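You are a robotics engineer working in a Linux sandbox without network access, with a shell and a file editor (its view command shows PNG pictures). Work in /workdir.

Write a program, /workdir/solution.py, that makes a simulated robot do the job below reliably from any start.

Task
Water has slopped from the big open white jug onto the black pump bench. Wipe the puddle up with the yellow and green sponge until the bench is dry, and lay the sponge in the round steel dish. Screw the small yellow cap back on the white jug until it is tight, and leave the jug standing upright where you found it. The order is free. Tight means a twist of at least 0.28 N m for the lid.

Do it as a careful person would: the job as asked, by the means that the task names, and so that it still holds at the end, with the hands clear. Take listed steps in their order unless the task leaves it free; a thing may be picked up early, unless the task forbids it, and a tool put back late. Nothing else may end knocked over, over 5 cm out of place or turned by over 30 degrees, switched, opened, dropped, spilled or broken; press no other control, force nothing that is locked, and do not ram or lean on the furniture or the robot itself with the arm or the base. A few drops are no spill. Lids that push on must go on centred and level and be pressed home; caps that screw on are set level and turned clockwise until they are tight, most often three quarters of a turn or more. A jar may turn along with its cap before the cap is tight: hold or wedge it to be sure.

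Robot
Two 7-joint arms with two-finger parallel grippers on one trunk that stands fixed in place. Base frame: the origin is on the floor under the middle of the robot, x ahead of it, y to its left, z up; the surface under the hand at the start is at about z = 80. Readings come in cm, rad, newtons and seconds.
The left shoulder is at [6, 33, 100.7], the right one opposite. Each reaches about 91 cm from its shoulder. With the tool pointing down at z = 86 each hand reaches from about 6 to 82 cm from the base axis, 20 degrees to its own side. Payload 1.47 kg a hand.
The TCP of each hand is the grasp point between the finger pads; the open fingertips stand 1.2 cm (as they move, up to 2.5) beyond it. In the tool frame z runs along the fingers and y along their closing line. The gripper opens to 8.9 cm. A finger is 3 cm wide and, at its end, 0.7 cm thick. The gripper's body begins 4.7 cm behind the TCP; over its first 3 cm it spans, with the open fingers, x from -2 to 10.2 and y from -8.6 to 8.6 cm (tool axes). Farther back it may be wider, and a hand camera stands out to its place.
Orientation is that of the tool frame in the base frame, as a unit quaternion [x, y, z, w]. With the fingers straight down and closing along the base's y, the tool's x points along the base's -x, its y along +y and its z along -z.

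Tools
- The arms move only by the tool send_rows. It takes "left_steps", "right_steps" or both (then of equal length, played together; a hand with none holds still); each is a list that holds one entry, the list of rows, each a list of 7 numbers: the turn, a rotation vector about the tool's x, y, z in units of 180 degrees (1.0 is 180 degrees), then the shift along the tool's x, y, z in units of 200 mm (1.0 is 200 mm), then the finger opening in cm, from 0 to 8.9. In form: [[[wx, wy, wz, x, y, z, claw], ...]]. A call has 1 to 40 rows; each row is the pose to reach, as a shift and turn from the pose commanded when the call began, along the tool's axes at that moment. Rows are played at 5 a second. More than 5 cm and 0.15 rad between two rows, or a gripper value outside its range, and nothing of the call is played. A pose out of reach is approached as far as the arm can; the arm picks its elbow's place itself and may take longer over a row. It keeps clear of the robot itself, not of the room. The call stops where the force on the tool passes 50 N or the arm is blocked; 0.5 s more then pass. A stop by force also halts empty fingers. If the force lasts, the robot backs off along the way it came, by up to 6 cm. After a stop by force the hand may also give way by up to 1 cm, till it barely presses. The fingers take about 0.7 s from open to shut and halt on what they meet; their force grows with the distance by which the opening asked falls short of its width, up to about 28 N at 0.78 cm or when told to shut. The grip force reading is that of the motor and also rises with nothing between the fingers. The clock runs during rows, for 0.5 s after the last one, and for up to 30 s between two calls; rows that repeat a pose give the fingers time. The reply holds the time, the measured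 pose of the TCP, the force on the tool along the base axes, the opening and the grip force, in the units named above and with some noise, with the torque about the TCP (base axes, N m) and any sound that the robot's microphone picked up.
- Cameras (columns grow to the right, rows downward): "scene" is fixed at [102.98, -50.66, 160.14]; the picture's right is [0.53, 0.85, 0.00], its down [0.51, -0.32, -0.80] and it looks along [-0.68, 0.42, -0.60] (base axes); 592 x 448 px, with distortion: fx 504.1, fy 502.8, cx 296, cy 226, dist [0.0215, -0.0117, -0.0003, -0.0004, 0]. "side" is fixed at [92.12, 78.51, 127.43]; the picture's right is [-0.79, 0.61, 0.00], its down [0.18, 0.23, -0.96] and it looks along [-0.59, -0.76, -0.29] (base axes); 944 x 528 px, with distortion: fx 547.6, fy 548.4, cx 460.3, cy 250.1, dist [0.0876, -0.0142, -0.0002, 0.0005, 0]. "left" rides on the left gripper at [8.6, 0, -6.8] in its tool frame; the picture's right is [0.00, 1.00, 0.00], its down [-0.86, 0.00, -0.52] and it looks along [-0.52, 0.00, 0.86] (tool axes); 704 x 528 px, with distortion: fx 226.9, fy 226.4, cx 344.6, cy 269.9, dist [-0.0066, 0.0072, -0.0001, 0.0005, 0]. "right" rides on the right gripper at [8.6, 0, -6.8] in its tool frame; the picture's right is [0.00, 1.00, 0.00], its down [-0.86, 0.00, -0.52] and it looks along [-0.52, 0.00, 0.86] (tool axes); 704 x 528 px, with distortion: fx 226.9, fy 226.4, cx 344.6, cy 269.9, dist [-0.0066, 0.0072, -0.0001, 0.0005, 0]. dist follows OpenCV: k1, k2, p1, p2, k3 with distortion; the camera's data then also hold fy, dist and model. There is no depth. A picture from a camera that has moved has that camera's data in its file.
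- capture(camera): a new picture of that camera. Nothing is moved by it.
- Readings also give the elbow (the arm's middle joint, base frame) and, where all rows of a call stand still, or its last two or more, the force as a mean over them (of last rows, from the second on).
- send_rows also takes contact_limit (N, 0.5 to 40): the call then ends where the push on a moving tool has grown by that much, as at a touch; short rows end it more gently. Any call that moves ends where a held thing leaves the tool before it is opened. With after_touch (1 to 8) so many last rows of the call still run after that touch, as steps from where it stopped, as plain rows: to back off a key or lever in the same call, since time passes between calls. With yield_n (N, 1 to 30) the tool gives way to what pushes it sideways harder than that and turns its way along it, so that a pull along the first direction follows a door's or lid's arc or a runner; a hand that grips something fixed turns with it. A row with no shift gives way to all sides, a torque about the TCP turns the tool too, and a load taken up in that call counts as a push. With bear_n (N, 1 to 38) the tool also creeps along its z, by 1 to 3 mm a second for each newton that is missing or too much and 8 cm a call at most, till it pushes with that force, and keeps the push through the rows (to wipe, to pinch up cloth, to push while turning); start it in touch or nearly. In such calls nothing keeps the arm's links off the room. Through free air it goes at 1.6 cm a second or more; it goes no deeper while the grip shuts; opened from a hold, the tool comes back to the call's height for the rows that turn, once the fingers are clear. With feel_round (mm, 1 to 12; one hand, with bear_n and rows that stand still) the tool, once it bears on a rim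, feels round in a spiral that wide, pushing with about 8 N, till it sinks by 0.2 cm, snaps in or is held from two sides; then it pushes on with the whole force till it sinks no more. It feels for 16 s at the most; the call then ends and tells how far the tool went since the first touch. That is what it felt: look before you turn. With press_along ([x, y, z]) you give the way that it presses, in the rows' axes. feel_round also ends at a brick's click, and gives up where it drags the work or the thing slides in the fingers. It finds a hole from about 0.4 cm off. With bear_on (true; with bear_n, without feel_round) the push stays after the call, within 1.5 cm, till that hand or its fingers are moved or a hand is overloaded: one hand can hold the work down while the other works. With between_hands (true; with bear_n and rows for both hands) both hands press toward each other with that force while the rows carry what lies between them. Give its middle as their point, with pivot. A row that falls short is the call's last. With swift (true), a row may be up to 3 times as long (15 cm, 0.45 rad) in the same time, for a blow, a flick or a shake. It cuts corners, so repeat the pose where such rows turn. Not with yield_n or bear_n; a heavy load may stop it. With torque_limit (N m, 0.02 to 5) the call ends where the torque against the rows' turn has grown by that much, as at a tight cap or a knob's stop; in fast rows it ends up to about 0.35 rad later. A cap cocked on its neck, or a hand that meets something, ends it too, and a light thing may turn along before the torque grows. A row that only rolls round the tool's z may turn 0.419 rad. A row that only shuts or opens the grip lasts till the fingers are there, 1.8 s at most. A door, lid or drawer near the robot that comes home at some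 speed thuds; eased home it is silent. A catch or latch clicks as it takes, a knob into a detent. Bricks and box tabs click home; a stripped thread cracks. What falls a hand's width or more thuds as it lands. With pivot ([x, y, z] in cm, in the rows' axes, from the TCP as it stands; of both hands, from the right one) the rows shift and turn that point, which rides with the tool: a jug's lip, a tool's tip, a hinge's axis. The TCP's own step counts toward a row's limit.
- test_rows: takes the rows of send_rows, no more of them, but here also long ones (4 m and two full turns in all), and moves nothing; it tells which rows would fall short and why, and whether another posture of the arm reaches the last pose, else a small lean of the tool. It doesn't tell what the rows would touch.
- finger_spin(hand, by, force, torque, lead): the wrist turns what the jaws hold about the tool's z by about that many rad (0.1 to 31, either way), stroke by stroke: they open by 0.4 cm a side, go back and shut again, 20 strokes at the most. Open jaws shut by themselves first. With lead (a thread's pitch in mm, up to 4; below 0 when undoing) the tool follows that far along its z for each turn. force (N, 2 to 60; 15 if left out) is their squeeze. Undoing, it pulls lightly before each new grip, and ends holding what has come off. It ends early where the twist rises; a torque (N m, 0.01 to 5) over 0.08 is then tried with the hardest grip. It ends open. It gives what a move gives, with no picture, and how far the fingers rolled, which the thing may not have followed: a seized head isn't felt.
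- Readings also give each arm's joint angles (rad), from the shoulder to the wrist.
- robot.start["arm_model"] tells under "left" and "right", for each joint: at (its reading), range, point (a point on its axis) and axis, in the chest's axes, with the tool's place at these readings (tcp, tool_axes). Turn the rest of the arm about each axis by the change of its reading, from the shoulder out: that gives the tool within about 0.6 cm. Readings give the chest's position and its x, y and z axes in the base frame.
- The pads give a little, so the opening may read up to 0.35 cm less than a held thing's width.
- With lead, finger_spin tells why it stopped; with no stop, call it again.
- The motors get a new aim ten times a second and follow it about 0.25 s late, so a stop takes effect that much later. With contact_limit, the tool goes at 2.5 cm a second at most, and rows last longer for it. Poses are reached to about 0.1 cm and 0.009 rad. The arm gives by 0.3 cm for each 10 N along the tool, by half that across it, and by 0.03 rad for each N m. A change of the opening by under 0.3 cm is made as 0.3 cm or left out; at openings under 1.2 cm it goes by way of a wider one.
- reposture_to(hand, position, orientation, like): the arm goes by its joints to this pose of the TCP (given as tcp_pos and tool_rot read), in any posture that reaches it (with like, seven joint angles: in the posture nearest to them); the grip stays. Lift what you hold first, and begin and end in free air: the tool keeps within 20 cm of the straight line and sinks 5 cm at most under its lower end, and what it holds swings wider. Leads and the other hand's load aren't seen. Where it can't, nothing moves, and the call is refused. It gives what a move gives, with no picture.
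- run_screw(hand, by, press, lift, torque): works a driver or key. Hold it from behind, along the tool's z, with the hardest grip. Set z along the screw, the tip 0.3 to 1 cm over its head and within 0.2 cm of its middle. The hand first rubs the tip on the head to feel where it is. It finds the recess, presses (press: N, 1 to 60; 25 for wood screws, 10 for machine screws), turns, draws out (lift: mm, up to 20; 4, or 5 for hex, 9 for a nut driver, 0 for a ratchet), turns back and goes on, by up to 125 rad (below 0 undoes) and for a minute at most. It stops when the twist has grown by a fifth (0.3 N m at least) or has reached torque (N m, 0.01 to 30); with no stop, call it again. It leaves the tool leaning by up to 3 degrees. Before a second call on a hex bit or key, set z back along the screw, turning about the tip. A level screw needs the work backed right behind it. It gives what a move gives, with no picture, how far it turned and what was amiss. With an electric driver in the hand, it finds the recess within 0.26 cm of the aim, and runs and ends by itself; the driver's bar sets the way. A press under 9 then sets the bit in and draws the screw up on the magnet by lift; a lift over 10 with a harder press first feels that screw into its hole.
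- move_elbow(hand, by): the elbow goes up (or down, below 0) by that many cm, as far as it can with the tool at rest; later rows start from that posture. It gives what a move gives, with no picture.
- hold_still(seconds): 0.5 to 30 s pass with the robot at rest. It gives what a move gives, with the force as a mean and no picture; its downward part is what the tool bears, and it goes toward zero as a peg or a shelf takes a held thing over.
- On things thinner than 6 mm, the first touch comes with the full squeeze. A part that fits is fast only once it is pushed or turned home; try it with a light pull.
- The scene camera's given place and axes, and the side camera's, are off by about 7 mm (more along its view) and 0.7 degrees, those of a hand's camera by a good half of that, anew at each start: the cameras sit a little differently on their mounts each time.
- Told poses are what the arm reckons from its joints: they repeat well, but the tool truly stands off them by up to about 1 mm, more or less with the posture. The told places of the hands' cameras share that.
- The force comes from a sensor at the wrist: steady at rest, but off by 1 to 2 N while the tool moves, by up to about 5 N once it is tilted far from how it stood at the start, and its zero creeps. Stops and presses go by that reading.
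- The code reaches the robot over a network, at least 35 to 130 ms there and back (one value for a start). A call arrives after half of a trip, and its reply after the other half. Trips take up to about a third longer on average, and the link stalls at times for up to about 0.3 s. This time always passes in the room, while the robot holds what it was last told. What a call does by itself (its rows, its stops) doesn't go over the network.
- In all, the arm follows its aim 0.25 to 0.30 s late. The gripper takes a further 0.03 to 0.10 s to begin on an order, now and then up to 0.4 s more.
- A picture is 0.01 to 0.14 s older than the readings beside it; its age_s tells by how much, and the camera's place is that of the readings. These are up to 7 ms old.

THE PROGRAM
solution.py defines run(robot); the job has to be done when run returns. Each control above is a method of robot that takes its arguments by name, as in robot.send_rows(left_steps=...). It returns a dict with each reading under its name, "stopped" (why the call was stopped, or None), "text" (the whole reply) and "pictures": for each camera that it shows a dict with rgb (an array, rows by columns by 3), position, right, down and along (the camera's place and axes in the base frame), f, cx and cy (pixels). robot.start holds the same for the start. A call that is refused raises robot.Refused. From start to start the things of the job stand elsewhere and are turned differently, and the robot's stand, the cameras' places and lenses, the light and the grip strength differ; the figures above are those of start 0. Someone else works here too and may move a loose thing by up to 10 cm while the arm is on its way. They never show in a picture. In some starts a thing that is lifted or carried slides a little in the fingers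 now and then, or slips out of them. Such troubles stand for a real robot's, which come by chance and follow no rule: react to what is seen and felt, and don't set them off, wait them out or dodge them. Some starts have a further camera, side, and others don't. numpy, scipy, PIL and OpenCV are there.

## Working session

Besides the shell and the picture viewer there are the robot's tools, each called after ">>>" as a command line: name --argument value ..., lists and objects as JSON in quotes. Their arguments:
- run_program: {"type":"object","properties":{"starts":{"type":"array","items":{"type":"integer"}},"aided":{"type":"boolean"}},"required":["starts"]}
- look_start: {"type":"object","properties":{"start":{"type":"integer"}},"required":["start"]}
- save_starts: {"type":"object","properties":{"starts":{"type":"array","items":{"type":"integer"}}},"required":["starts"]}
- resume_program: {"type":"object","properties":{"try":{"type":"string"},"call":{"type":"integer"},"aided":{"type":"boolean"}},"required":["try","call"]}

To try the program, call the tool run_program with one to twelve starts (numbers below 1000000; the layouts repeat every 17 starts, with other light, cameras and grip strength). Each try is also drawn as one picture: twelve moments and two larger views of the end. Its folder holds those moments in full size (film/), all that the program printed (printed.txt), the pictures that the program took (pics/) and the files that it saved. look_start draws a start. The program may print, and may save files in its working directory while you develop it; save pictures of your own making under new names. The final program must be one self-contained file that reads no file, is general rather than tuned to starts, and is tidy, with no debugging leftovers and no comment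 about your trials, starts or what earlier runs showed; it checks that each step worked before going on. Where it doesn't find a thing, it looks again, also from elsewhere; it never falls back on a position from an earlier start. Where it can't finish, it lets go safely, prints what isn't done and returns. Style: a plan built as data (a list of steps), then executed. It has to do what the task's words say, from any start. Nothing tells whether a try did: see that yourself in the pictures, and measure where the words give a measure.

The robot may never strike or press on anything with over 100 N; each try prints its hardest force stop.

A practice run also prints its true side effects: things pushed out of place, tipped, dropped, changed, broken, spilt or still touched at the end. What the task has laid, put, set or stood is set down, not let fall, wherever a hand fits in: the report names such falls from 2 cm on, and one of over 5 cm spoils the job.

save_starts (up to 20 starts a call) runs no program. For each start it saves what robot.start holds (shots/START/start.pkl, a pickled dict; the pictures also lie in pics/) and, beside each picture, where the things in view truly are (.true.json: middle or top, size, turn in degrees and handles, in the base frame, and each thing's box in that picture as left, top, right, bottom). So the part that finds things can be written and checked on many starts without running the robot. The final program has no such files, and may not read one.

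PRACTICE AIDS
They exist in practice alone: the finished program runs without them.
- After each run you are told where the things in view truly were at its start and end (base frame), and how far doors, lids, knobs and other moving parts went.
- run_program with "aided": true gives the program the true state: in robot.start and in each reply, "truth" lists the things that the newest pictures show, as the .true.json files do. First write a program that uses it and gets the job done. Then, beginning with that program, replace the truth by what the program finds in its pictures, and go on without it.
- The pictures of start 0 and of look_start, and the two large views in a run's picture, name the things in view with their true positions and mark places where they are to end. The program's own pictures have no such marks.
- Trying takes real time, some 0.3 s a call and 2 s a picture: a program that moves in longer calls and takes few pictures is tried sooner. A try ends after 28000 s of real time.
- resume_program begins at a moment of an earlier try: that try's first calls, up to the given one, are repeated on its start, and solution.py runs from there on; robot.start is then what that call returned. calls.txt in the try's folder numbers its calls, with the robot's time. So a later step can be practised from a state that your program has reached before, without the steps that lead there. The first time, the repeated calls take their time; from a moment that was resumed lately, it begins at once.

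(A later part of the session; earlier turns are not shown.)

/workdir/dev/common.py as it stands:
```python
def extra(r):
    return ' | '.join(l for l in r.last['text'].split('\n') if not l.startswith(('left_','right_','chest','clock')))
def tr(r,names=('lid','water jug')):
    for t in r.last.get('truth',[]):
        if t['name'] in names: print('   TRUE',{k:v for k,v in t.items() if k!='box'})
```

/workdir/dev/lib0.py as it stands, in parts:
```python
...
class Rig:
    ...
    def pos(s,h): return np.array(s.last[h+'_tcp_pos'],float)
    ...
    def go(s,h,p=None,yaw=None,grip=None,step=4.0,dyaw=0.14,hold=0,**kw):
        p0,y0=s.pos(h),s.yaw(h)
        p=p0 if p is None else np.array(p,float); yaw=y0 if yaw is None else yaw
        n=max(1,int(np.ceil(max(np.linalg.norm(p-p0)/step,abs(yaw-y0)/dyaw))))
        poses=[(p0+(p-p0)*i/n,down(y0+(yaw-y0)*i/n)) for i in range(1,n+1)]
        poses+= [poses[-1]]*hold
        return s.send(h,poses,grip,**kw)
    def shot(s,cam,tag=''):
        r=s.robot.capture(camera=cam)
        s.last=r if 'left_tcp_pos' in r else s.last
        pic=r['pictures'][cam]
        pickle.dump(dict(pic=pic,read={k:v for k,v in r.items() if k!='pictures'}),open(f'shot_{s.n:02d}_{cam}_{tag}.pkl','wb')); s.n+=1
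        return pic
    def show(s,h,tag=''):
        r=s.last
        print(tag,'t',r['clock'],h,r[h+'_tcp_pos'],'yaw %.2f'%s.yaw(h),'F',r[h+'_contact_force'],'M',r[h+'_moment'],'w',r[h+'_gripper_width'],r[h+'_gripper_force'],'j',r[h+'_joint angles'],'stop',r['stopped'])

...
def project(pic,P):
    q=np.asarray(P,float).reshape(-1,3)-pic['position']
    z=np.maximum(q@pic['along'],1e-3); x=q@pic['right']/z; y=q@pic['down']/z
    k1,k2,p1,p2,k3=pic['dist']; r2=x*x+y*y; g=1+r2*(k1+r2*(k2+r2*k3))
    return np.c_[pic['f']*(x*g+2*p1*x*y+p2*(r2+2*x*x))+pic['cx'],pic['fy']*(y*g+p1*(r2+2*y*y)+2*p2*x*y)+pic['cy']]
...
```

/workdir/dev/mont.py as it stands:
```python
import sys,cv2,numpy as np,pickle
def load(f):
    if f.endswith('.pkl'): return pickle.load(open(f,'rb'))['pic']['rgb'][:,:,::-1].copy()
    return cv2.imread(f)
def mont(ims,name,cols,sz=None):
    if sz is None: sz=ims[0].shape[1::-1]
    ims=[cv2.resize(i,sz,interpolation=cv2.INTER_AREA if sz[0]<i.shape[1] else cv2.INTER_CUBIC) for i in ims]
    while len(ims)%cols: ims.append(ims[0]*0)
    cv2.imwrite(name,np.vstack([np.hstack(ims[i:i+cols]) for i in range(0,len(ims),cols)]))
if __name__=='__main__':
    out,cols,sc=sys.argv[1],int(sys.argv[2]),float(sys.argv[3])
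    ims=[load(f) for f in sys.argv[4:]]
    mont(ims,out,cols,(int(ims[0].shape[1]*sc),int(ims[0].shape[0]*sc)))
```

>>> resume_program --try "003_start0" --call 33 --aided true

```text
start 0: the program ran to its end; ended at 71 s after 34 calls; force stops 0; side effects: sponge was laid on the spill, not wiped over it; picture: runs/004_start0/film.png
truly, at the start (base frame, cm): sponge middle [30.9, 7.8, 81.6]; steel parts dish middle [48.6, 39.5, 82.1], turned -147.0 degrees; water jug middle [49.3, -43.8, 93.4], turned 4.0 degrees
truly, at the end (base frame, cm): sponge middle [30.9, 7.8, 81.6]; steel parts dish middle [48.6, 39.5, 82.1], turned -147.0 degrees; water jug middle [49.3, -43.8, 93.4], turned -7.0 degrees; lid middle [49.3, -43.8, 106.0], turned -147.0 degrees; timber offcut middle [69.0, -51.4, 81.8], turned 90.0 degrees; nut driver middle [57.8, -22.8, 81.6], turned 94.0 degrees; outlet hose middle [79.7, -50.2, 85.0]
truly, parts that move: gauge coupler first cam lever turns from 0 (shut) to 125 (open) degrees: 0 at the start, 0 to 0 on the way, 0 at the end; gauge coupler second cam lever turns from 0 (shut) to 125 (open) degrees: 0 at the start, 0 to 0 on the way, 0 at the end; test valve lever turns from 0 (shut) to 90 (open) degrees: 0 at the start, 0 to 0 on the way, 0 at the end; spare clamp screw turns from 0 (shut) to 720 (open) degrees: 0 at the start, 0 to 0 on the way, 0 at the end; spare clamp screw turns from 0 (shut) to 720 (open) degrees: 0 at the start, 0 to 0 on the way, 0 at the end; dust cap second cam lever turns from 0 (shut) to 125 (open) degrees: -0 at the start, -0 to -0 on the way, -0 at the end; dust cap first cam lever turns from 0 (shut) to 125 (open) degrees: -0 at the start, -0 to -0 on the way, -0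 at the end; pump inlet clamp screw turns from 0 (shut) to 720 (open) degrees: 630 at the start, 630 to 630 on the way, 630 at the end
 t 39.0 right [49.3, -43.69, 107.75] yaw -4.64 F [0.1, 1.8, 6.3] M [0.01, 0.19, 0.06] w 4.72 27.7 j [0.122, -0.12, -0.339, 1.85, -0.04, 1.405, 1.292] stop None
-4.695 [-0.03, 0.13, 0.06] [-0.2, 2.1, 6.2] [49.3, -43.69, 107.75] 363]
[('water jug', 4.0), ('lid', -89.0)]
-4.742 [-0.08, -0.06, 0.02] [-0.6, 2.0, 5.7] [49.31, -43.69, 107.74] 363]
-4.794 [-0.16, -0.07, 0.07] [-0.8, 2.3, 6.0] [49.31, -43.7, 107.74] 538]
-4.847 [0.06, -0.2, 0.03] [-2.0, 2.0, 6.1] [49.31, -43.69, 107.74] 538]
[('water jug', 4.0), ('lid', -97.0)]
-4.891 [0.03, -0.22, 0.03] [-1.6, 1.7, 6.1] [49.31, -43.7, 107.73] 538]
-4.945 [-0.23, -0.25, 0.05] [-1.8, 1.9, 5.4] [49.32, -43.7, 107.73] 712]
-4.992 [-0.13, -0.07, 0.05] [-1.1, 1.4, 6.0] [49.32, -43.7, 107.72] 712]
[('water jug', 4.0), ('lid', -105.0)]
-5.041 [-0.24, -0.25, 0.09] [-1.8, 1.8, 5.6] [49.33, -43.7, 107.72] 712]
-5.092 [-0.24, -0.22, 0.14] [-2.3, 2.3, 7.1] [49.33, -43.7, 107.71] 712]
-5.137 [0.07, -0.08, 0.18] [-0.8, 1.8, 6.0] [49.34, -43.69, 107.71] 887]
[('water jug', 4.0), ('lid', -115.0)]
-5.188 [-0.13, -0.02, 0.22] [-0.6, 2.0, 5.7] [49.34, -43.7, 107.7] 887]
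-5.236 [0.22, 0.07, 0.33] [0.1, 1.4, 6.1] [49.34, -43.69, 107.7] 887]
-5.282 [0.2, 0.08, 0.39] [-0.2, 1.3, 5.9] [49.33, -43.68, 107.7] 061]
[('water jug', 4.0), ('lid', -123.0)]
-5.336 [0.18, 0.1, 0.43] [0.0, 1.3, 5.8] [49.33, -43.68, 107.69] 061]
-5.381 [-0.02, 0.15, 0.43] [-0.4, 1.1, 6.2] [49.33, -43.68, 107.69] 061]
-5.427 [-0.14, -0.09, 0.49] [-1.1, 1.1, 5.8] [49.34, -43.68, 107.69] 236]
[('water jug', 4.0), ('lid', -131.0)]
-5.473 [-0.16, -0.06, 0.49] [-1.1, 1.0, 5.7] [49.34, -43.68, 107.68] 236]
-5.523 [-0.41, -0.11, 0.65] [-1.1, 1.1, 5.4] [49.35, -43.7, 107.68] 236]
-5.573 [-0.28, -0.14, 0.65] [0.9, -0.1, 6.9] [49.42, -43.68, 107.66] 236]
[('water jug', 1.0), ('lid', -139.0)]
-5.621 [-0.42, -0.11, 0.67] [1.6, 0.2, 5.3] [49.43, -43.72, 107.65] 411]
-5.672 [-0.09, -0.03, 0.76] [0.3, -1.0, 6.1] [49.39, -43.79, 107.64] 411]
-5.722 [-0.13, -0.03, 0.68] [0.1, -0.5, 6.0] [49.37, -43.77, 107.64] 411]
[('water jug', -7.0), ('lid', -147.0)]
   TRUE {'name': 'water jug', 'centre': [49.3, -43.8, 93.4], 'size': [17.0, 11.8, 26.8], 'yaw': -7.0, 'tilt': 0, 'foot_top_z': [80.0, 106.8], 'handles': [[56.2, -44.7, 97.1]]}
   TRUE {'name': 'lid', 'centre': [49.3, -43.8, 106.0], 'size': [4.8, 4.8, 2.2], 'yaw': -147.0, 'tilt': 0, 'foot_top_z': [104.9, 107.1]}
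```

```bash
cd /workdir; cat > dev/e4.py <<'E'
def run(robot):
    r=Rig(robot); h='left'
    T={t['name']:t for t in robot.start['truth']}
    sp=np.array(T['sponge']['centre'])[:2]; c=np.array(T['sponge']['corners'])[:,:2]
    e=[c[1]-c[0],c[2]-c[1]]; e=max(e,key=np.linalg.norm); a=np.arctan2(e[1],e[0])%np.pi
    dish=np.array(T['steel parts dish']['centre'])[:2]
    pud=np.array([44,9.8])
    r.go('right',[30,-35,128],-0.6)
    r.go(h,[*sp,100],a); r.shot(h,'sp')
    r.go(h,[*sp,86],a); r.go(h,[*sp,83.2],a,contact_limit=5); r.show(h)
    for w in (6.2,5.8,5.4,5.0,4.6):
        r.go(h,grip=w,hold=2); r.show(h,'grip %.1f'%w); r.shot(h,'g')
    r.shot('side')
    r.go(h,[*sp,92],a,hold=2); r.show(h,'lifted'); r.shot(h,'held'); tr(r,['sponge'])
    r.go(h,[pud[0],pud[1]-7,92],0); r.shot(h,'held')
    r.go(h,[pud[0],pud[1]-7,84.5],0); r.go(h,[pud[0],pud[1]-7,82],0,step=0.3,contact_limit=3); r.show(h,'touch')
    r.go(h,hold=5,bear_n=5); r.show(h,'bear');
    for k in range(4):
        z=r.pos(h)[2]
        r.go(h,[pud[0],pud[1]+(7 if k%2==0 else -7),z],0,step=1.0,bear_n=5); r.show(h,'wipe'); print(extra(r))
        r.shot('side'); r.shot(h,'w'); tr(r,['sponge'])
        p=r.pos(h); r.go(h,p+[0,0,10]); r.shot(h,'look'); r.go(h,p+[0,0,1]); r.go(h,p,contact_limit=3)
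    r.go(h,r.pos(h)+[0,0,12]); r.go(h,[*dish,95],0.3); r.go(h,[*dish,85.5]); r.go(h,[*dish,82],step=0.3,contact_limit=2); r.show(h,'dish')
    r.go(h,grip=7.5,hold=3); r.go(h,[*dish,100]); r.shot(h,'end'); tr(r,['sponge'])
    r.go(h,[*pud,95],0); r.shot(h,'dry')
E
cat dev/lib0.py dev/common.py dev/e4.py > solution.py
```

```text
(no output)
```

>>> run_program --starts '[0]' --aided true

```text
start 0: the program ran to its end; ended at 68 s after 60 calls; force stops 0; side effects: none; picture: runs/005_start0/film.png
truly, at the start (base frame, cm): sponge middle [30.9, 7.8, 81.6]; steel parts dish middle [48.6, 39.5, 82.1], turned -147.0 degrees; water jug middle [49.3, -43.8, 93.4], turned 4.0 degrees
truly, at the end (base frame, cm): sponge middle [48.5, 39.6, 83.0]; steel parts dish middle [48.6, 39.5, 82.1], turned -147.0 degrees; water jug middle [49.3, -43.8, 93.4], turned 4.0 degrees; test valve lever middle [56.6, 6.5, 84.5], turned to 0.0 degrees (shut 0.0, open 90.0); gauge needle middle [58.3, 1.9, 85.5], turned to 0.0 degrees (shut 0.0, open 270.0); dust cap second cam lever middle [54.9, 19.8, 81.8], turned to -0.0 degrees (shut 0.0, open 125.0); gauge coupler middle [58.2, 4.0, 82.7], turned -177.0 degrees; gauge coupler first cam lever middle [55.9, -0.9, 81.8], turned to 0.0 degrees (shut 0.0, open 125.0); dust cap middle [57.5, 20.1, 81.8], turned -10.0 degrees; dust cap first cam lever middle [59.9, 18.9, 81.8], turned to -0.0 degrees (shut 0.0, open 125.0); gauge coupler second cam lever middle [61.0, -0.7, 81.8], turned to 0.0 degrees (shut 0.0, open 125.0); spare clamp screw middle [66.0, 9.6, 80.9], turned to 0.0 degrees (shut 0.0, open 720.0); hose clamp middle [67.2, 11.0, 80.9], turned -170.0 degrees; lid middle [47.0, -14.0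, 81.1], turned 90.0 degrees; clamp tray middle [70.0, 11.5, 81.5], turned 90.0 degrees; spare clamp screw middle [70.7, 7.9, 80.9], turned to 0.0 degrees (shut 0.0, open 720.0)
truly, parts that move: test valve lever turns from 0 (shut) to 90 (open) degrees: 0 at the start, 0 to 0 on the way, 0 at the end; gauge coupler first cam lever turns from 0 (shut) to 125 (open) degrees: 0 at the start, 0 to 0 on the way, 0 at the end; dust cap second cam lever turns from 0 (shut) to 125 (open) degrees: -0 at the start, -0 to -0 on the way, -0 at the end; dust cap first cam lever turns from 0 (shut) to 125 (open) degrees: -0 at the start, -0 to -0 on the way, -0 at the end; gauge coupler second cam lever turns from 0 (shut) to 125 (open) degrees: 0 at the start, 0 to 0 on the way, 0 at the end; spare clamp screw turns from 0 (shut) to 720 (open) degrees: 0 at the start, 0 to 0 on the way, 0 at the end; gauge needle turns from 0 (shut) to 270 (open) degrees: 0 at the start, 0 to 0 on the way, 0 at the end; spare clamp screw turns from 0 (shut) to 720 (open) degrees: 0 at the start, 0 to 0 on the way, 0 at the end
, 82.8]], 'top_z': 83.2}
STOP stopped in row 1 (left hand): the force on the tool changed by as much as was asked; the commanded pose now lies on the row's line, as far along as the tool got
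wipe t 36.9 left [44.03, 2.9, 83.2] yaw -0.00 F [-0.4, 3.0, 4.5] M [0.07, -0.01, 0.01] w 4.84 7.6 j [0.51, 0.241, 0.164, 2.164, -0.065, 0.737, -2.424] stop None
left joints allow a turn about the tool's z of: [0.698, -6.283]
   TRUE {'name': 'sponge', 'centre': [44.0, 3.1, 81.6], 'corners': [[39.7, 6.2, 80.4], [39.6, 0.0, 82.8], [48.4, -0.1, 82.8], [48.5, 6.0, 80.4]], 'top_z': 83.2}
STOP stopped in row 1 (left hand): the force on the tool changed by as much as was asked; the commanded pose now lies on the row's line, as far along as the tool got
wipe t 44.5 left [44.01, 16.75, 83.24] yaw -0.00 F [0.2, -2.9, 4.3] M [-0.09, -0.01, 0.0] w 4.84 7.4 j [0.305, 0.035, 0.098, 2.433, -0.007, 0.672, -2.733] stop None
left joints allow a turn about the tool's z of: [0.349, -5.76]
   TRUE {'name': 'sponge', 'centre': [44.0, 16.6, 81.6], 'corners': [[39.7, 19.7, 82.8], [39.6, 13.6, 80.4], [48.4, 13.5, 80.4], [48.5, 19.6, 82.8]], 'top_z': 83.2}
STOP stopped in row 1 (left hand): the force on the tool changed by as much as was asked; the commanded pose now lies on the row's line, as far along as the tool got
wipe t 52.1 left [44.0, 2.9, 83.16] yaw 0.00 F [0.4, 3.2, 4.7] M [0.06, -0.01, 0.01] w 4.84 7.4 j [0.464, 0.246, 0.211, 2.159, -0.073, 0.744, -2.419] stop None
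left joints allow a turn about the tool's z of: [0.698, -6.283]
   TRUE {'name': 'sponge', 'centre': [44.0, 3.1, 81.6], 'corners': [[39.7, 6.2, 80.4], [39.6, 0.0, 82.8], [48.3, -0.1, 82.8], [48.5, 6.0, 80.4]], 'top_z': 83.2}
STOP stopped in row 1 (left hand): the force on the tool changed by as much as was asked; the commanded pose now lies on the row's line, as far along as the tool got
STOP stopped in row 4 (left hand): the force on the tool changed by as much as was asked; the commanded pose now lies on the row's line, as far along as the tool got
dish t 62.7 left [48.59, 39.47, 85.04] yaw 0.30 F [0.0, 0.1, 0.8] M [0.01, 0.01, 0.0] w 4.8 6.5 j [0.037, 0.047, -0.188, 2.353, 0.019, 0.742, -3.005] stop stopped in row 4 (left hand): the force on the tool changed by as much as was asked; the commanded pose now lies on the row's line, as far along as the tool got
   TRUE {'name': 'sponge', 'centre': [48.5, 39.6, 83.0], 'corners': [[43.3, 41.1, 81.7], [45.1, 35.4, 81.7], [53.6, 38.0, 84.3], [51.9, 43.8, 81.7]], 'top_z': 84.6}
```

```bash
cd /workdir; grep -v "^left joints allow.*\]$" runs/005_start0/printed.txt | cut -c1-190 | head -16; ls runs/005_start0/*.pkl | xargs -n1 basename | tr '\n' ' '; cd runs/005_start0; python3 ../../dev/mont.py ../../pics/a.png 3 0.8 shot_01* shot_05* shot_08* shot_11* shot_14* shot_20* shot_21* shot_22* shot_10*
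```

```text
 t 8.4 left [30.86, 7.78, 83.12] yaw 1.72 F [-0.1, -0.3, 0.1] M [0.05, -0.01, 0.01] w 8.88 0.0 j [0.52, -0.152, 0.279, 2.641, 0.068, 0.646, -0.684] stop None
grip 6.2 t 9.7 left [30.86, 7.77, 83.16] yaw 1.72 F [-0.2, 0.1, 0.9] M [0.0, -0.04, 0.0] w 6.24 2.2 j [0.52, -0.154, 0.279, 2.641, 0.07, 0.648, -0.684] stop None
grip 5.8 t 11.0 left [30.89, 7.78, 83.24] yaw 1.72 F [0.0, 0.2, 2.1] M [0.0, -0.02, 0.01] w 5.8 4.6 j [0.52, -0.155, 0.279, 2.639, 0.07, 0.649, -0.684] stop None
grip 5.4 t 12.4 left [30.9, 7.76, 83.24] yaw 1.72 F [-0.2, 0.2, 3.2] M [0.01, -0.03, 0.0] w 5.52 5.9 j [0.52, -0.155, 0.279, 2.639, 0.068, 0.649, -0.684] stop None
grip 5.0 t 13.7 left [30.93, 7.74, 83.28] yaw 1.72 F [-0.2, 0.4, 3.5] M [-0.01, -0.01, 0.0] w 5.16 6.9 j [0.518, -0.15, 0.279, 2.632, 0.068, 0.66, -0.684] stop None
grip 4.6 t 15.6 left [30.95, 7.72, 83.31] yaw 1.72 F [-0.4, 0.5, 4.0] M [0.01, 0.01, 0.01] w 4.84 7.6 j [0.518, -0.15, 0.279, 2.632, 0.068, 0.656, -0.684] stop None
lifted t 17.5 left [30.9, 7.92, 91.92] yaw 1.72 F [0.1, -0.1, -0.1] M [0.02, 0.02, 0.0] w 4.8 6.3 j [0.529, -0.344, 0.25, 2.52, 0.103, 0.96, -0.721] stop None
   TRUE {'name': 'sponge', 'centre': [30.9, 7.9, 89.9], 'corners': [[27.2, 11.8, 88.7], [28.4, 3.2, 88.6], [34.6, 4.1, 88.6], [33.3, 12.7, 88.6]], 'top_z': 91.6}
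STOP stopped in row 5 (left hand): the force on the tool changed by as much as was asked; the commanded pose now lies on the row's line, as far along as the tool got
touch t 24.0 left [43.99, 2.78, 83.57] yaw -0.00 F [-0.3, 0.1, 1.4] M [0.0, -0.01, 0.01] w 4.8 7.0 j [0.545, 0.239, 0.129, 2.152, -0.04, 0.759, -2.443] stop stopped in row 5 (left hand): the
bear t 25.8 left [44.0, 2.8, 83.31] yaw -0.00 F [-0.5, 0.1, 3.9] M [-0.02, 0.03, 0.0] w 4.84 7.9 j [0.55, 0.239, 0.127, 2.162, -0.056, 0.738, -2.431] stop None
wipe t 29.3 left [43.98, 16.67, 83.14] yaw 0.00 F [0.1, -3.8, 5.0] M [-0.04, -0.03, 0.01] w 4.84 7.6 j [0.363, 0.037, 0.042, 2.435, 0.003, 0.668, -2.738] stop None
   TRUE {'name': 'sponge', 'centre': [44.0, 16.5, 81.6], 'corners': [[39.7, 19.6, 82.8], [39.6, 13.5, 80.4], [48.4, 13.4, 80.4], [48.4, 19.5, 82.8]], 'top_z': 83.2}
STOP stopped in row 1 (left hand): the force on the tool changed by as much as was asked; the commanded pose now lies on the row's line, as far along as the tool got
wipe t 36.9 left [44.03, 2.9, 83.2] yaw -0.00 F [-0.4, 3.0, 4.5] M [0.07, -0.01, 0.01] w 4.84 7.6 j [0.51, 0.241, 0.164, 2.164, -0.065, 0.737, -2.424] stop None
   TRUE {'name': 'sponge', 'centre': [44.0, 3.1, 81.6], 'corners': [[39.7, 6.2, 80.4], [39.6, 0.0, 82.8], [48.4, -0.1, 82.8], [48.5, 6.0, 80.4]], 'top_z': 83.2}
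shot_00_left_sp.pkl shot_01_left_g.pkl shot_02_left_g.pkl shot_03_left_g.pkl shot_04_left_g.pkl shot_05_left_g.pkl shot_06_side_.pkl shot_07_left_held.pkl shot_08_left_held.pkl shot_09_side_.pkl shot_10_left_w.pkl shot_11_left_look.pkl shot_12_side_.pkl shot_13_left_w.pkl shot_14_left_look.pkl shot_15_side_.pkl shot_16_left_w.pkl shot_17_left_look.pkl shot_18_side_.pkl shot_19_left_w.pkl shot_20_left_look.pkl shot_21_left_end.pkl shot_22_left_dry.pkl 
```

View /workdir/pics/a.png

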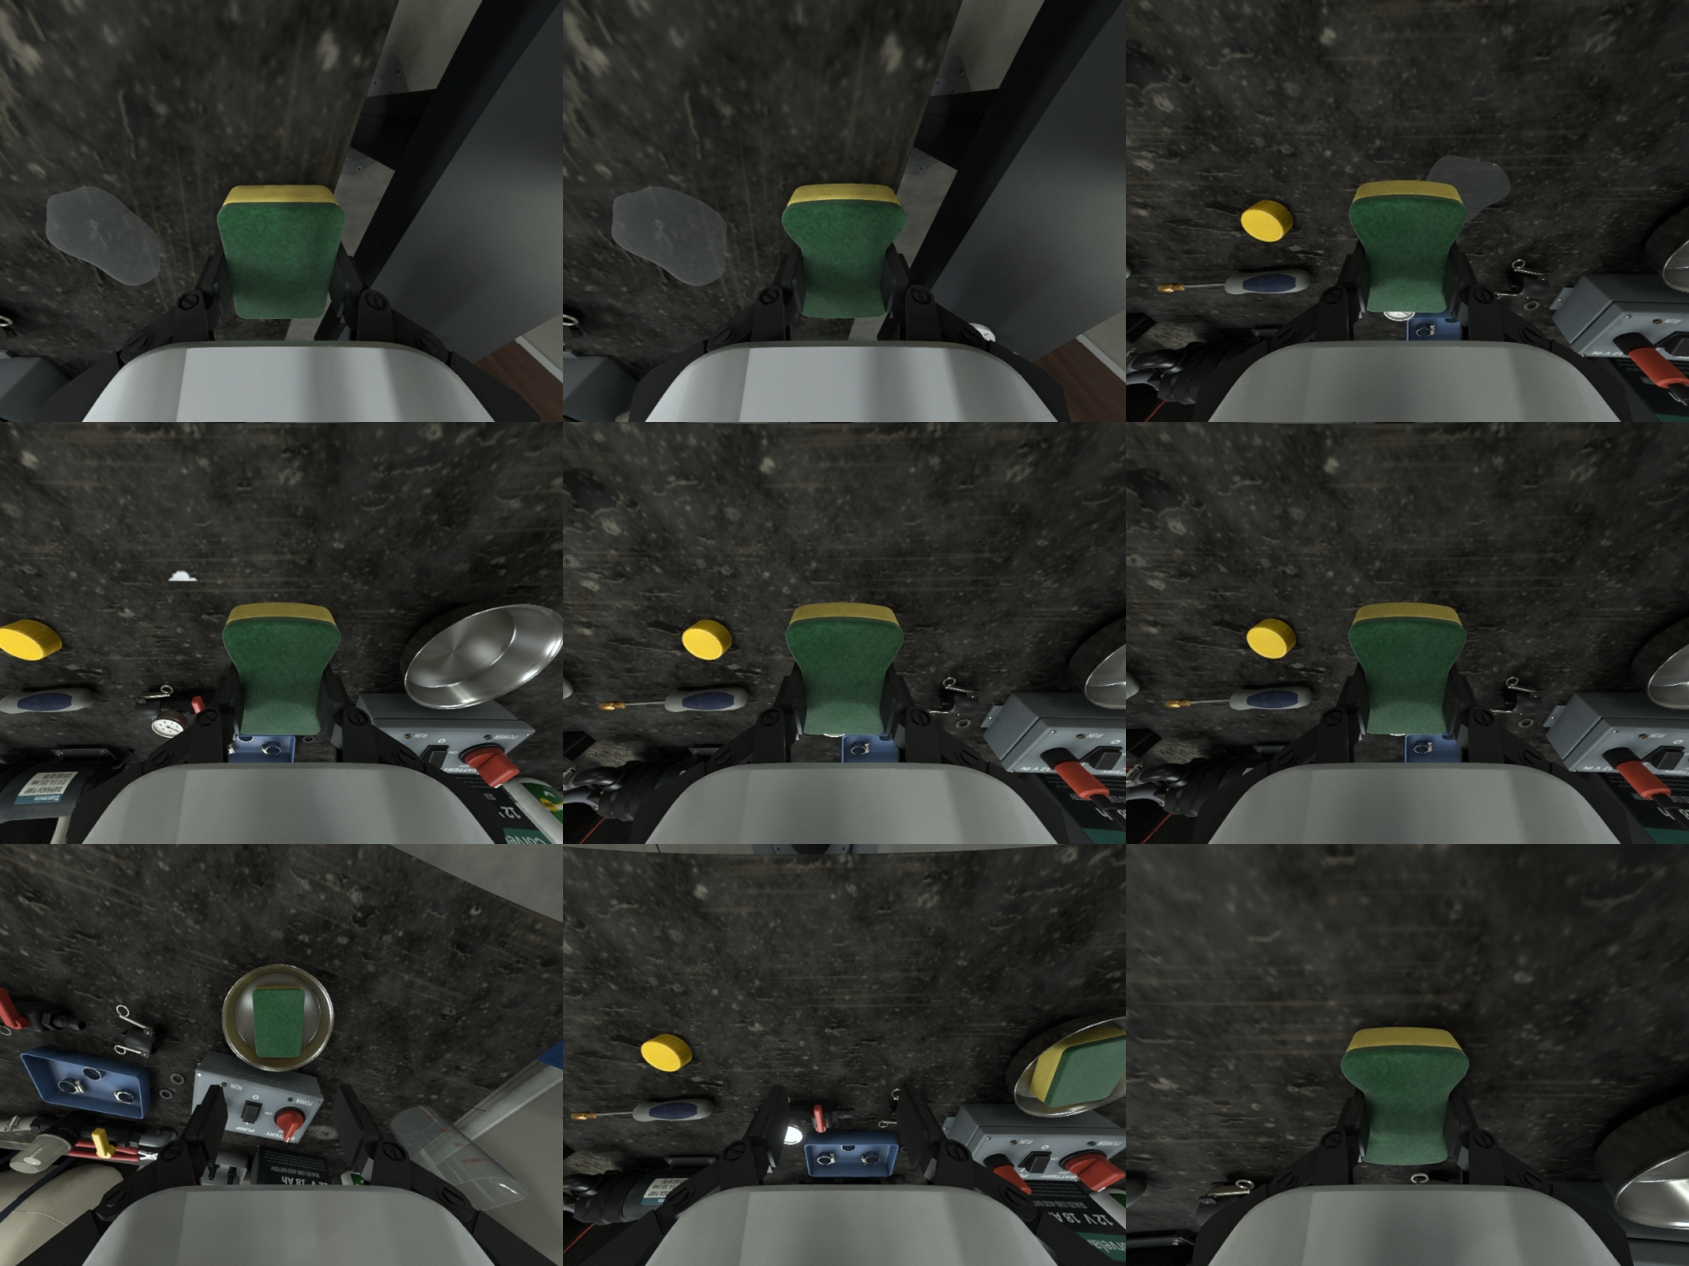

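```bash
cd /workdir; sed -n 50,60p runs/005_start0/calls.txt; cat > dev/e5.py <<'E'
def run(robot):
    r=Rig(robot); h='left'; r.grip[h]=4.6
    r.show(h)
    for k in range(9):
        r.go(h,r.pos(h)-[0,0,0.25],hold=3); print(r.last['left_tcp_pos'],r.last['left_contact_force'],r.last['left_gripper_width'])
        r.shot('side'); tr(r,['sponge','steel parts dish'] if k==8 else ['sponge'])
        if r.last['left_contact_force'][2]>12: break
    r.go(h,grip=7.5,hold=3); r.go(h,r.pos(h)+[0,0,15]); r.shot(h,'end'); tr(r,['sponge']); r.shot('side')
E
cat dev/lib0.py dev/common.py dev/e5.py > solution.py
```

```text
50 55.0 s send_rows
51 56.3 s send_rows
52 57.5 s send_rows
53 60.1 s send_rows
54 61.4 s send_rows
55 62.7 s send_rows
56 64.2 s send_rows
57 65.6 s send_rows
58 65.7 s capture
59 68.0 s send_rows
60 68.1 s capture
```

>>> resume_program --try "005_start0" --call 55 --aided true

```text
start 0: the program ran to its end; ended at 76 s after 16 calls; force stops 0; side effects: none; picture: runs/006_start0/film.png
truly, at the start (base frame, cm): sponge middle [30.9, 7.8, 81.6]; steel parts dish middle [48.6, 39.5, 82.1], turned -147.0 degrees; water jug middle [49.3, -43.8, 93.4], turned 4.0 degrees
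truly, at the end (base frame, cm): sponge middle [48.8, 39.5, 83.0]; steel parts dish middle [48.6, 39.5, 82.1], turned -147.0 degrees; water jug middle [49.3, -43.8, 93.4], turned 4.0 degrees; battery plug middle [63.5, 33.7, 89.3], turned 90.0 degrees; pump rocker switch middle [63.1, 39.4, 86.9], turned to -12.0 degrees (shut -12.0, open 12.0); battery isolator knob middle [63.0, 46.1, 87.7], turned to 0.0 degrees (shut 0.0, open 90.0); battery lead middle [69.4, 44.3, 98.7]; dust cap second cam lever middle [54.9, 19.8, 81.8], turned to -0.0 degrees (shut 0.0, open 125.0); dust cap middle [57.5, 20.1, 81.8], turned -10.0 degrees; dust cap first cam lever middle [59.9, 18.9, 81.8], turned to -0.0 degrees (shut 0.0, open 125.0); worn rubber gasket middle [65.5, 25.0, 80.2], turned 90.0 degrees; new rubber gasket middle [70.0, 23.0, 80.2], turned 90.0 degrees; test valve lever middle [56.6, 6.5, 84.5], turned to 0.0 degrees (shut 0.0, open 90.0); hose clamp middle [72.1, 15.7, 80.9], turned -70.0 degrees; hose clamp middle [67.2, 11.0, 80.9], turned -170.0 degrees; spare clamp screw middle [66.0, 9.6, 80.9], turned to 0.0 degrees (shut 0.0, open 720.0)
truly, parts that move: test valve lever turns from 0 (shut) to 90 (open) degrees: 0 at the start, 0 to 0 on the way, 0 at the end; gauge coupler first cam lever turns from 0 (shut) to 125 (open) degrees: 0 at the start, 0 to 0 on the way, 0 at the end; dust cap second cam lever turns from 0 (shut) to 125 (open) degrees: -0 at the start, -0 to -0 on the way, -0 at the end; dust cap first cam lever turns from 0 (shut) to 125 (open) degrees: -0 at the start, -0 to -0 on the way, -0 at the end; gauge coupler second cam lever turns from 0 (shut) to 125 (open) degrees: 0 at the start, 0 to 0 on the way, 0 at the end; spare clamp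 screw turns from 0 (shut) to 720 (open) degrees: 0 at the start, 0 to 0 on the way, 0 at the end; spare clamp screw turns from 0 (shut) to 720 (open) degrees: 0 at the start, 0 to 0 on the way, 0 at the end; spare clamp screw turns from 0 (shut) to 720 (open) degrees: 0 at the start, 0 to 0 on the way, 0 at the end
 t 62.7 left [48.57, 39.46, 85.06] yaw 0.30 F [0.0, 0.1, 0.8] M [0.01, 0.01, 0.0] w 4.8 7.0 j [0.037, 0.047, -0.188, 2.353, 0.019, 0.742, -3.005] stop stopped in row 4 (left hand): the force on the tool changed by as much as was asked; the commanded pose now lies on the row's line, as far along as the tool got
[48.58, 39.47, 84.87] [0.1, -0.4, 2.5] 4.8
   TRUE {'name': 'sponge', 'centre': [48.6, 39.5, 83.0], 'corners': [[43.5, 41.2, 81.8], [45.3, 35.3, 81.7], [53.7, 37.8, 81.8], [51.9, 43.7, 81.7]], 'top_z': 84.6}
[48.61, 39.53, 84.71] [-0.2, -0.5, 4.0] 4.84
   TRUE {'name': 'sponge', 'centre': [48.6, 39.5, 83.0], 'corners': [[43.5, 41.2, 81.7], [45.3, 35.3, 81.7], [53.7, 37.9, 81.7], [52.0, 43.7, 81.7]], 'top_z': 84.6}
[48.63, 39.5, 84.59] [-0.5, -0.3, 5.6] 4.84
   TRUE {'name': 'sponge', 'centre': [48.6, 39.5, 83.0], 'corners': [[43.5, 41.1, 81.7], [45.3, 35.3, 81.7], [53.7, 37.9, 81.7], [52.0, 43.7, 81.7]], 'top_z': 84.6}
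[48.66, 39.5, 84.4] [-0.9, -0.5, 7.6] 4.88
   TRUE {'name': 'sponge', 'centre': [48.7, 39.5, 82.9], 'corners': [[43.5, 41.1, 81.7], [45.3, 35.3, 81.7], [53.7, 37.9, 81.7], [52.0, 43.7, 81.7]], 'top_z': 84.6}
[48.69, 39.49, 84.31] [-1.2, -0.4, 9.5] 4.88
   TRUE {'name': 'sponge', 'centre': [48.7, 39.5, 82.9], 'corners': [[43.5, 41.1, 81.7], [45.3, 35.3, 81.7], [53.8, 37.9, 81.7], [52.1, 43.7, 81.7]], 'top_z': 84.6}
[48.75, 39.53, 84.19] [-2.0, -0.5, 12.5] 4.92
   TRUE {'name': 'sponge', 'centre': [48.7, 39.5, 82.9], 'corners': [[43.6, 41.1, 81.7], [45.3, 35.4, 81.7], [53.8, 38.0, 81.7], [52.1, 43.7, 83.0]], 'top_z': 84.6}
   TRUE {'name': 'sponge', 'centre': [48.8, 39.5, 83.0], 'corners': [[43.6, 41.1, 84.3], [45.4, 35.4, 83.1], [53.9, 38.0, 84.3], [52.2, 43.7, 83.1]], 'top_z': 84.6}
```

>>> save_starts --starts '[17,18,19,20,21,22,23,24,25,26,27,28,29,30,31,32,33,34,35,36]'

```text
shots/17: start.pkl, pics/000_scene.true.json, pics/000_right.true.json, pics/000_left.true.json, pics/000_side.true.json
shots/18: start.pkl, pics/000_scene.true.json, pics/000_right.true.json, pics/000_left.true.json, pics/000_side.true.json
shots/19: start.pkl, pics/000_scene.true.json, pics/000_right.true.json, pics/000_left.true.json, pics/000_side.true.json
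shots/20: start.pkl, pics/000_scene.true.json, pics/000_right.true.json, pics/000_left.true.json, pics/000_side.true.json
shots/21: start.pkl, pics/000_scene.true.json, pics/000_right.true.json, pics/000_left.true.json, pics/000_side.true.json
shots/22: start.pkl, pics/000_scene.true.json, pics/000_right.true.json, pics/000_left.true.json, pics/000_side.true.json
shots/23: start.pkl, pics/000_scene.true.json, pics/000_right.true.json, pics/000_left.true.json, pics/000_side.true.json
shots/24: start.pkl, pics/000_scene.true.json, pics/000_right.true.json, pics/000_left.true.json, pics/000_side.true.json
shots/25: start.pkl, pics/000_scene.true.json, pics/000_right.true.json, pics/000_left.true.json, pics/000_side.true.json
shots/26: start.pkl, pics/000_scene.true.json, pics/000_right.true.json, pics/000_left.true.json, pics/000_side.true.json
shots/27: start.pkl, pics/000_scene.true.json, pics/000_right.true.json, pics/000_left.true.json, pics/000_side.true.json
shots/28: start.pkl, pics/000_scene.true.json, pics/000_right.true.json, pics/000_left.true.json, pics/000_side.true.json
shots/29: start.pkl, pics/000_scene.true.json, pics/000_right.true.json, pics/000_left.true.json, pics/000_side.true.json
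shots/30: start.pkl, pics/000_scene.true.json, pics/000_right.true.json, pics/000_left.true.json, pics/000_side.true.json
shots/31: start.pkl, pics/000_scene.true.json, pics/000_right.true.json, pics/000_left.true.json, pics/000_side.true.json
shots/32: start.pkl, pics/000_scene.true.json, pics/000_right.true.json, pics/000_left.true.json, pics/000_side.true.json
shots/33: start.pkl, pics/000_scene.true.json, pics/000_right.true.json, pics/000_left.true.json, pics/000_side.true.json
shots/34: start.pkl, pics/000_scene.true.json, pics/000_right.true.json, pics/000_left.true.json, pics/000_side.true.json
shots/35: start.pkl, pics/000_scene.true.json, pics/000_right.true.json, pics/000_left.true.json, pics/000_side.true.json
shots/36: start.pkl, pics/000_scene.true.json, pics/000_right.true.json, pics/000_left.true.json, pics/000_side.true.json
```

>>> save_starts --starts '[37,38,39,40,41,42,43,44,45,46,47,48,49,50,51,52,53,54,55,56]'

```text
shots/37: start.pkl, pics/000_scene.true.json, pics/000_right.true.json, pics/000_left.true.json, pics/000_side.true.json
shots/38: start.pkl, pics/000_scene.true.json, pics/000_right.true.json, pics/000_left.true.json, pics/000_side.true.json
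shots/39: start.pkl, pics/000_scene.true.json, pics/000_right.true.json, pics/000_left.true.json, pics/000_side.true.json
shots/40: start.pkl, pics/000_scene.true.json, pics/000_right.true.json, pics/000_left.true.json, pics/000_side.true.json
shots/41: start.pkl, pics/000_scene.true.json, pics/000_right.true.json, pics/000_left.true.json, pics/000_side.true.json
shots/42: start.pkl, pics/000_scene.true.json, pics/000_right.true.json, pics/000_left.true.json, pics/000_side.true.json
shots/43: start.pkl, pics/000_scene.true.json, pics/000_right.true.json, pics/000_left.true.json, pics/000_side.true.json
shots/44: start.pkl, pics/000_scene.true.json, pics/000_right.true.json, pics/000_left.true.json, pics/000_side.true.json
shots/45: start.pkl, pics/000_scene.true.json, pics/000_right.true.json, pics/000_left.true.json, pics/000_side.true.json
shots/46: start.pkl, pics/000_scene.true.json, pics/000_right.true.json, pics/000_left.true.json, pics/000_side.true.json
shots/47: start.pkl, pics/000_scene.true.json, pics/000_right.true.json, pics/000_left.true.json, pics/000_side.true.json
shots/48: start.pkl, pics/000_scene.true.json, pics/000_right.true.json, pics/000_left.true.json, pics/000_side.true.json
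shots/49: start.pkl, pics/000_scene.true.json, pics/000_right.true.json, pics/000_left.true.json, pics/000_side.true.json
shots/50: start.pkl, pics/000_scene.true.json, pics/000_right.true.json, pics/000_left.true.json, pics/000_side.true.json
shots/51: start.pkl, pics/000_scene.true.json, pics/000_right.true.json, pics/000_left.true.json, pics/000_side.true.json
shots/52: start.pkl, pics/000_scene.true.json, pics/000_right.true.json, pics/000_left.true.json, pics/000_side.true.json
shots/53: start.pkl, pics/000_scene.true.json, pics/000_right.true.json, pics/000_left.true.json, pics/000_side.true.json
shots/54: start.pkl, pics/000_scene.true.json, pics/000_right.true.json, pics/000_left.true.json, pics/000_side.true.json
shots/55: start.pkl, pics/000_scene.true.json, pics/000_right.true.json, pics/000_left.true.json, pics/000_side.true.json
shots/56: start.pkl, pics/000_scene.true.json, pics/000_right.true.json, pics/000_left.true.json, pics/000_side.true.json
```

```bash
cd /workdir; cat > dev/t2.py <<'E'
import sys; sys.path.insert(0,'dev')
from lib0 import *
import json
for s in range(57):
    d=pickle.load(open(f'shots/{s}/start.pkl','rb'))
    th={}
    for c in d['pictures']:
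        for t in json.load(open(f'shots/{s}/pics/000_{c}.true.json'))['things']: th[t['name']]=t
    o=[]
    for h in ('left','right'):
        p=d['pictures'][h]; R=Rot.from_quat(d[h+'_tool_rot']).as_matrix()
        o.append((np.round(R.T@(p['position']-d[h+'_tcp_pos']),1).tolist(), np.round(R.T@p['along'],2).tolist()))
    if s>=17 and s%2==0 or s<3: print(s,s%17,'side' in d['pictures'],th['sponge']['centre'][:2],th['water jug']['centre'],th['steel parts dish']['centre'][:2],o[0],o[1][0],d['pictures']['left']['f'])
E
python3 dev/t2.py
```

```text
0 0 True [30.9, 7.8] [49.3, -43.8, 93.4] [48.6, 39.5] ([8.6, 0.0, -6.7], [-0.52, 0.0, 0.86]) [8.7, -0.0, -6.8] 226.9
1 1 True [42.3, -4.6] [47.0, -31.3, 93.4] [54.4, 29.1] ([8.8, 0.0, -6.6], [-0.52, -0.0, 0.86]) [8.7, -0.0, -6.8] 226.9
2 2 True [43.0, -18.6] [43.7, -45.7, 93.4] [53.1, 29.5] ([8.6, -0.1, -6.7], [-0.52, 0.0, 0.86]) [8.6, 0.1, -6.7] 226.9
18 1 True [42.3, -4.6] [47.0, -31.3, 93.4] [54.4, 29.1] ([8.5, 0.0, -6.8], [-0.52, -0.0, 0.86]) [8.7, -0.0, -6.7] 226.9
20 3 True [53.1, -15.5] [51.3, -43.4, 93.4] [54.8, 43.7] ([8.7, -0.0, -6.7], [-0.52, -0.0, 0.86]) [8.6, 0.0, -6.7] 226.9
22 5 True [51.8, -8.2] [45.0, -51.0, 93.4] [47.2, 36.3] ([8.6, 0.1, -6.7], [-0.52, 0.0, 0.86]) [8.7, -0.0, -6.7] 226.9
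24 7 True [56.1, -6.0] [47.0, -44.3, 93.4] [60.2, 32.1] ([8.8, -0.1, -6.7], [-0.52, 0.0, 0.86]) [8.6, 0.0, -6.8] 226.9
26 9 True [58.4, -7.1] [49.0, -49.6, 93.4] [45.1, 27.5] ([8.8, -0.0, -6.7], [-0.52, 0.0, 0.86]) [8.6, 0.0, -6.7] 226.9
28 11 True [40.2, -22.9] [47.4, -56.5, 93.4] [44.2, 19.2] ([8.7, 0.1, -6.7], [-0.52, -0.0, 0.86]) [8.7, -0.0, -6.8] 226.9
30 13 True [42.6, -7.2] [44.7, -35.2, 93.4] [48.0, 26.1] ([8.7, -0.1, -6.7], [-0.52, 0.0, 0.86]) [8.6, 0.0, -6.7] 226.9
32 15 True [52.9, -6.3] [41.4, -53.2, 93.4] [53.5, 42.2] ([8.6, -0.1, -6.7], [-0.52, 0.0, 0.86]) [8.7, 0.1, -6.8] 226.9
34 0 True [30.9, 7.8] [49.3, -43.8, 93.4] [48.6, 39.5] ([8.7, -0.0, -6.7], [-0.52, 0.0, 0.86]) [8.6, 0.0, -6.7] 226.9
36 2 True [43.0, -18.6] [43.7, -45.7, 93.4] [53.1, 29.5] ([8.7, -0.1, -6.7], [-0.52, -0.0, 0.86]) [8.7, 0.1, -6.8] 226.9
38 4 True [53.3, -14.2] [51.7, -30.0, 93.4] [55.4, 41.7] ([8.7, 0.1, -6.7], [-0.52, 0.0, 0.86]) [8.6, -0.0, -6.7] 226.9
40 6 True [32.1, -17.9] [42.0, -39.3, 93.4] [49.0, 28.9] ([8.6, 0.1, -6.8], [-0.52, 0.0, 0.86]) [8.7, -0.1, -6.8] 226.9
42 8 True [66.4, -3.5] [53.1, -31.8, 93.4] [63.9, 45.4] ([8.7, 0.0, -6.7], [-0.52, 0.0, 0.86]) [8.6, -0.0, -6.8] 226.9
44 10 True [51.4, -8.3] [48.1, -50.6, 93.4] [42.2, 50.6] ([8.7, 0.1, -6.7], [-0.52, -0.0, 0.86]) [8.6, -0.0, -6.8] 226.9
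46 12 True [39.2, -17.7] [49.9, -42.7, 93.4] [42.9, 38.7] ([8.6, -0.0, -6.7], [-0.52, 0.0, 0.86]) [8.7, 0.0, -6.8] 226.9
48 14 True [44.5, -16.3] [48.6, -43.4, 93.4] [51.1, 52.8] ([8.6, -0.0, -6.7], [-0.52, 0.0, 0.86]) [8.7, -0.0, -6.8] 226.9
50 16 True [37.2, -14.1] [41.6, -38.8, 93.4] [48.8, 21.5] ([8.7, -0.1, -6.7], [-0.52, 0.0, 0.86]) [8.6, 0.0, -6.7] 226.9
52 1 True [42.3, -4.6] [47.0, -31.3, 93.4] [54.4, 29.1] ([8.6, -0.0, -6.7], [-0.52, 0.0, 0.86]) [8.7, 0.0, -6.8] 226.9
54 3 True [53.1, -15.5] [51.3, -43.4, 93.4] [54.8, 43.7] ([8.7, 0.1, -6.7], [-0.52, -0.0, 0.86]) [8.7, -0.0, -6.8] 226.9
56 5 True [51.8, -8.2] [45.0, -51.0, 93.4] [47.2, 36.3] ([8.7, 0.0, -6.7], [-0.52, -0.0, 0.86]) [8.6, -0.0, -6.8] 226.9
```

```bash
cd /workdir; cat > dev/t3.py <<'E'
import sys; sys.path.insert(0,'dev')
from lib0 import *
from mont import mont
import json
def top(pic,z,res=0.25,x=(22,82),y=(-70,65)):
    X,Y=np.meshgrid(np.arange(*x,res),np.arange(*y,res),indexing='ij')
    uv=project(pic,np.c_[X.ravel(),Y.ravel(),np.full(X.size,z)]).astype(np.float32).reshape(*X.shape,2)
    return cv2.remap(pic['rgb'],uv[...,0],uv[...,1],cv2.INTER_LINEAR).astype(np.float32)
ims=[]
for s in (14,23,42,47,8,36):
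    d=pickle.load(open(f'shots/{s}/start.pkl','rb'))
    for c in ('left','right','scene'):
        t=top(d['pictures'][c],80)
        m=np.median(t[60:160,180:380].reshape(-1,3),axis=0)
        print(s,c,m,end=' | ')
        ims.append(np.clip(t/m*70,0,255).astype(np.uint8)[:,:,::-1])
    print()
mont(ims,'pics/a.png',3)
E
python3 dev/t3.py
```

```text
14 left [35. 33. 32.] | 14 right [39. 37. 35.] | 14 scene [41. 37. 33.] | 
23 left [50. 45. 38.] | 23 right [48. 46. 42.] | 23 scene [43. 38. 33.] | 
42 left [35. 31. 26.] | 42 right [38. 32. 26.] | 42 scene [60. 57. 48.] | 
47 left [44. 39. 33.] | 47 right [39. 30. 23.] | 47 scene [38. 33. 27.] | 
8 left [38. 35. 30.] | 8 right [41. 35. 28.] | 8 scene [46. 42. 36.] | 
36 left [44. 38. 31.] | 36 right [46. 43. 37.] | 36 scene [44. 39. 33.] | 
```

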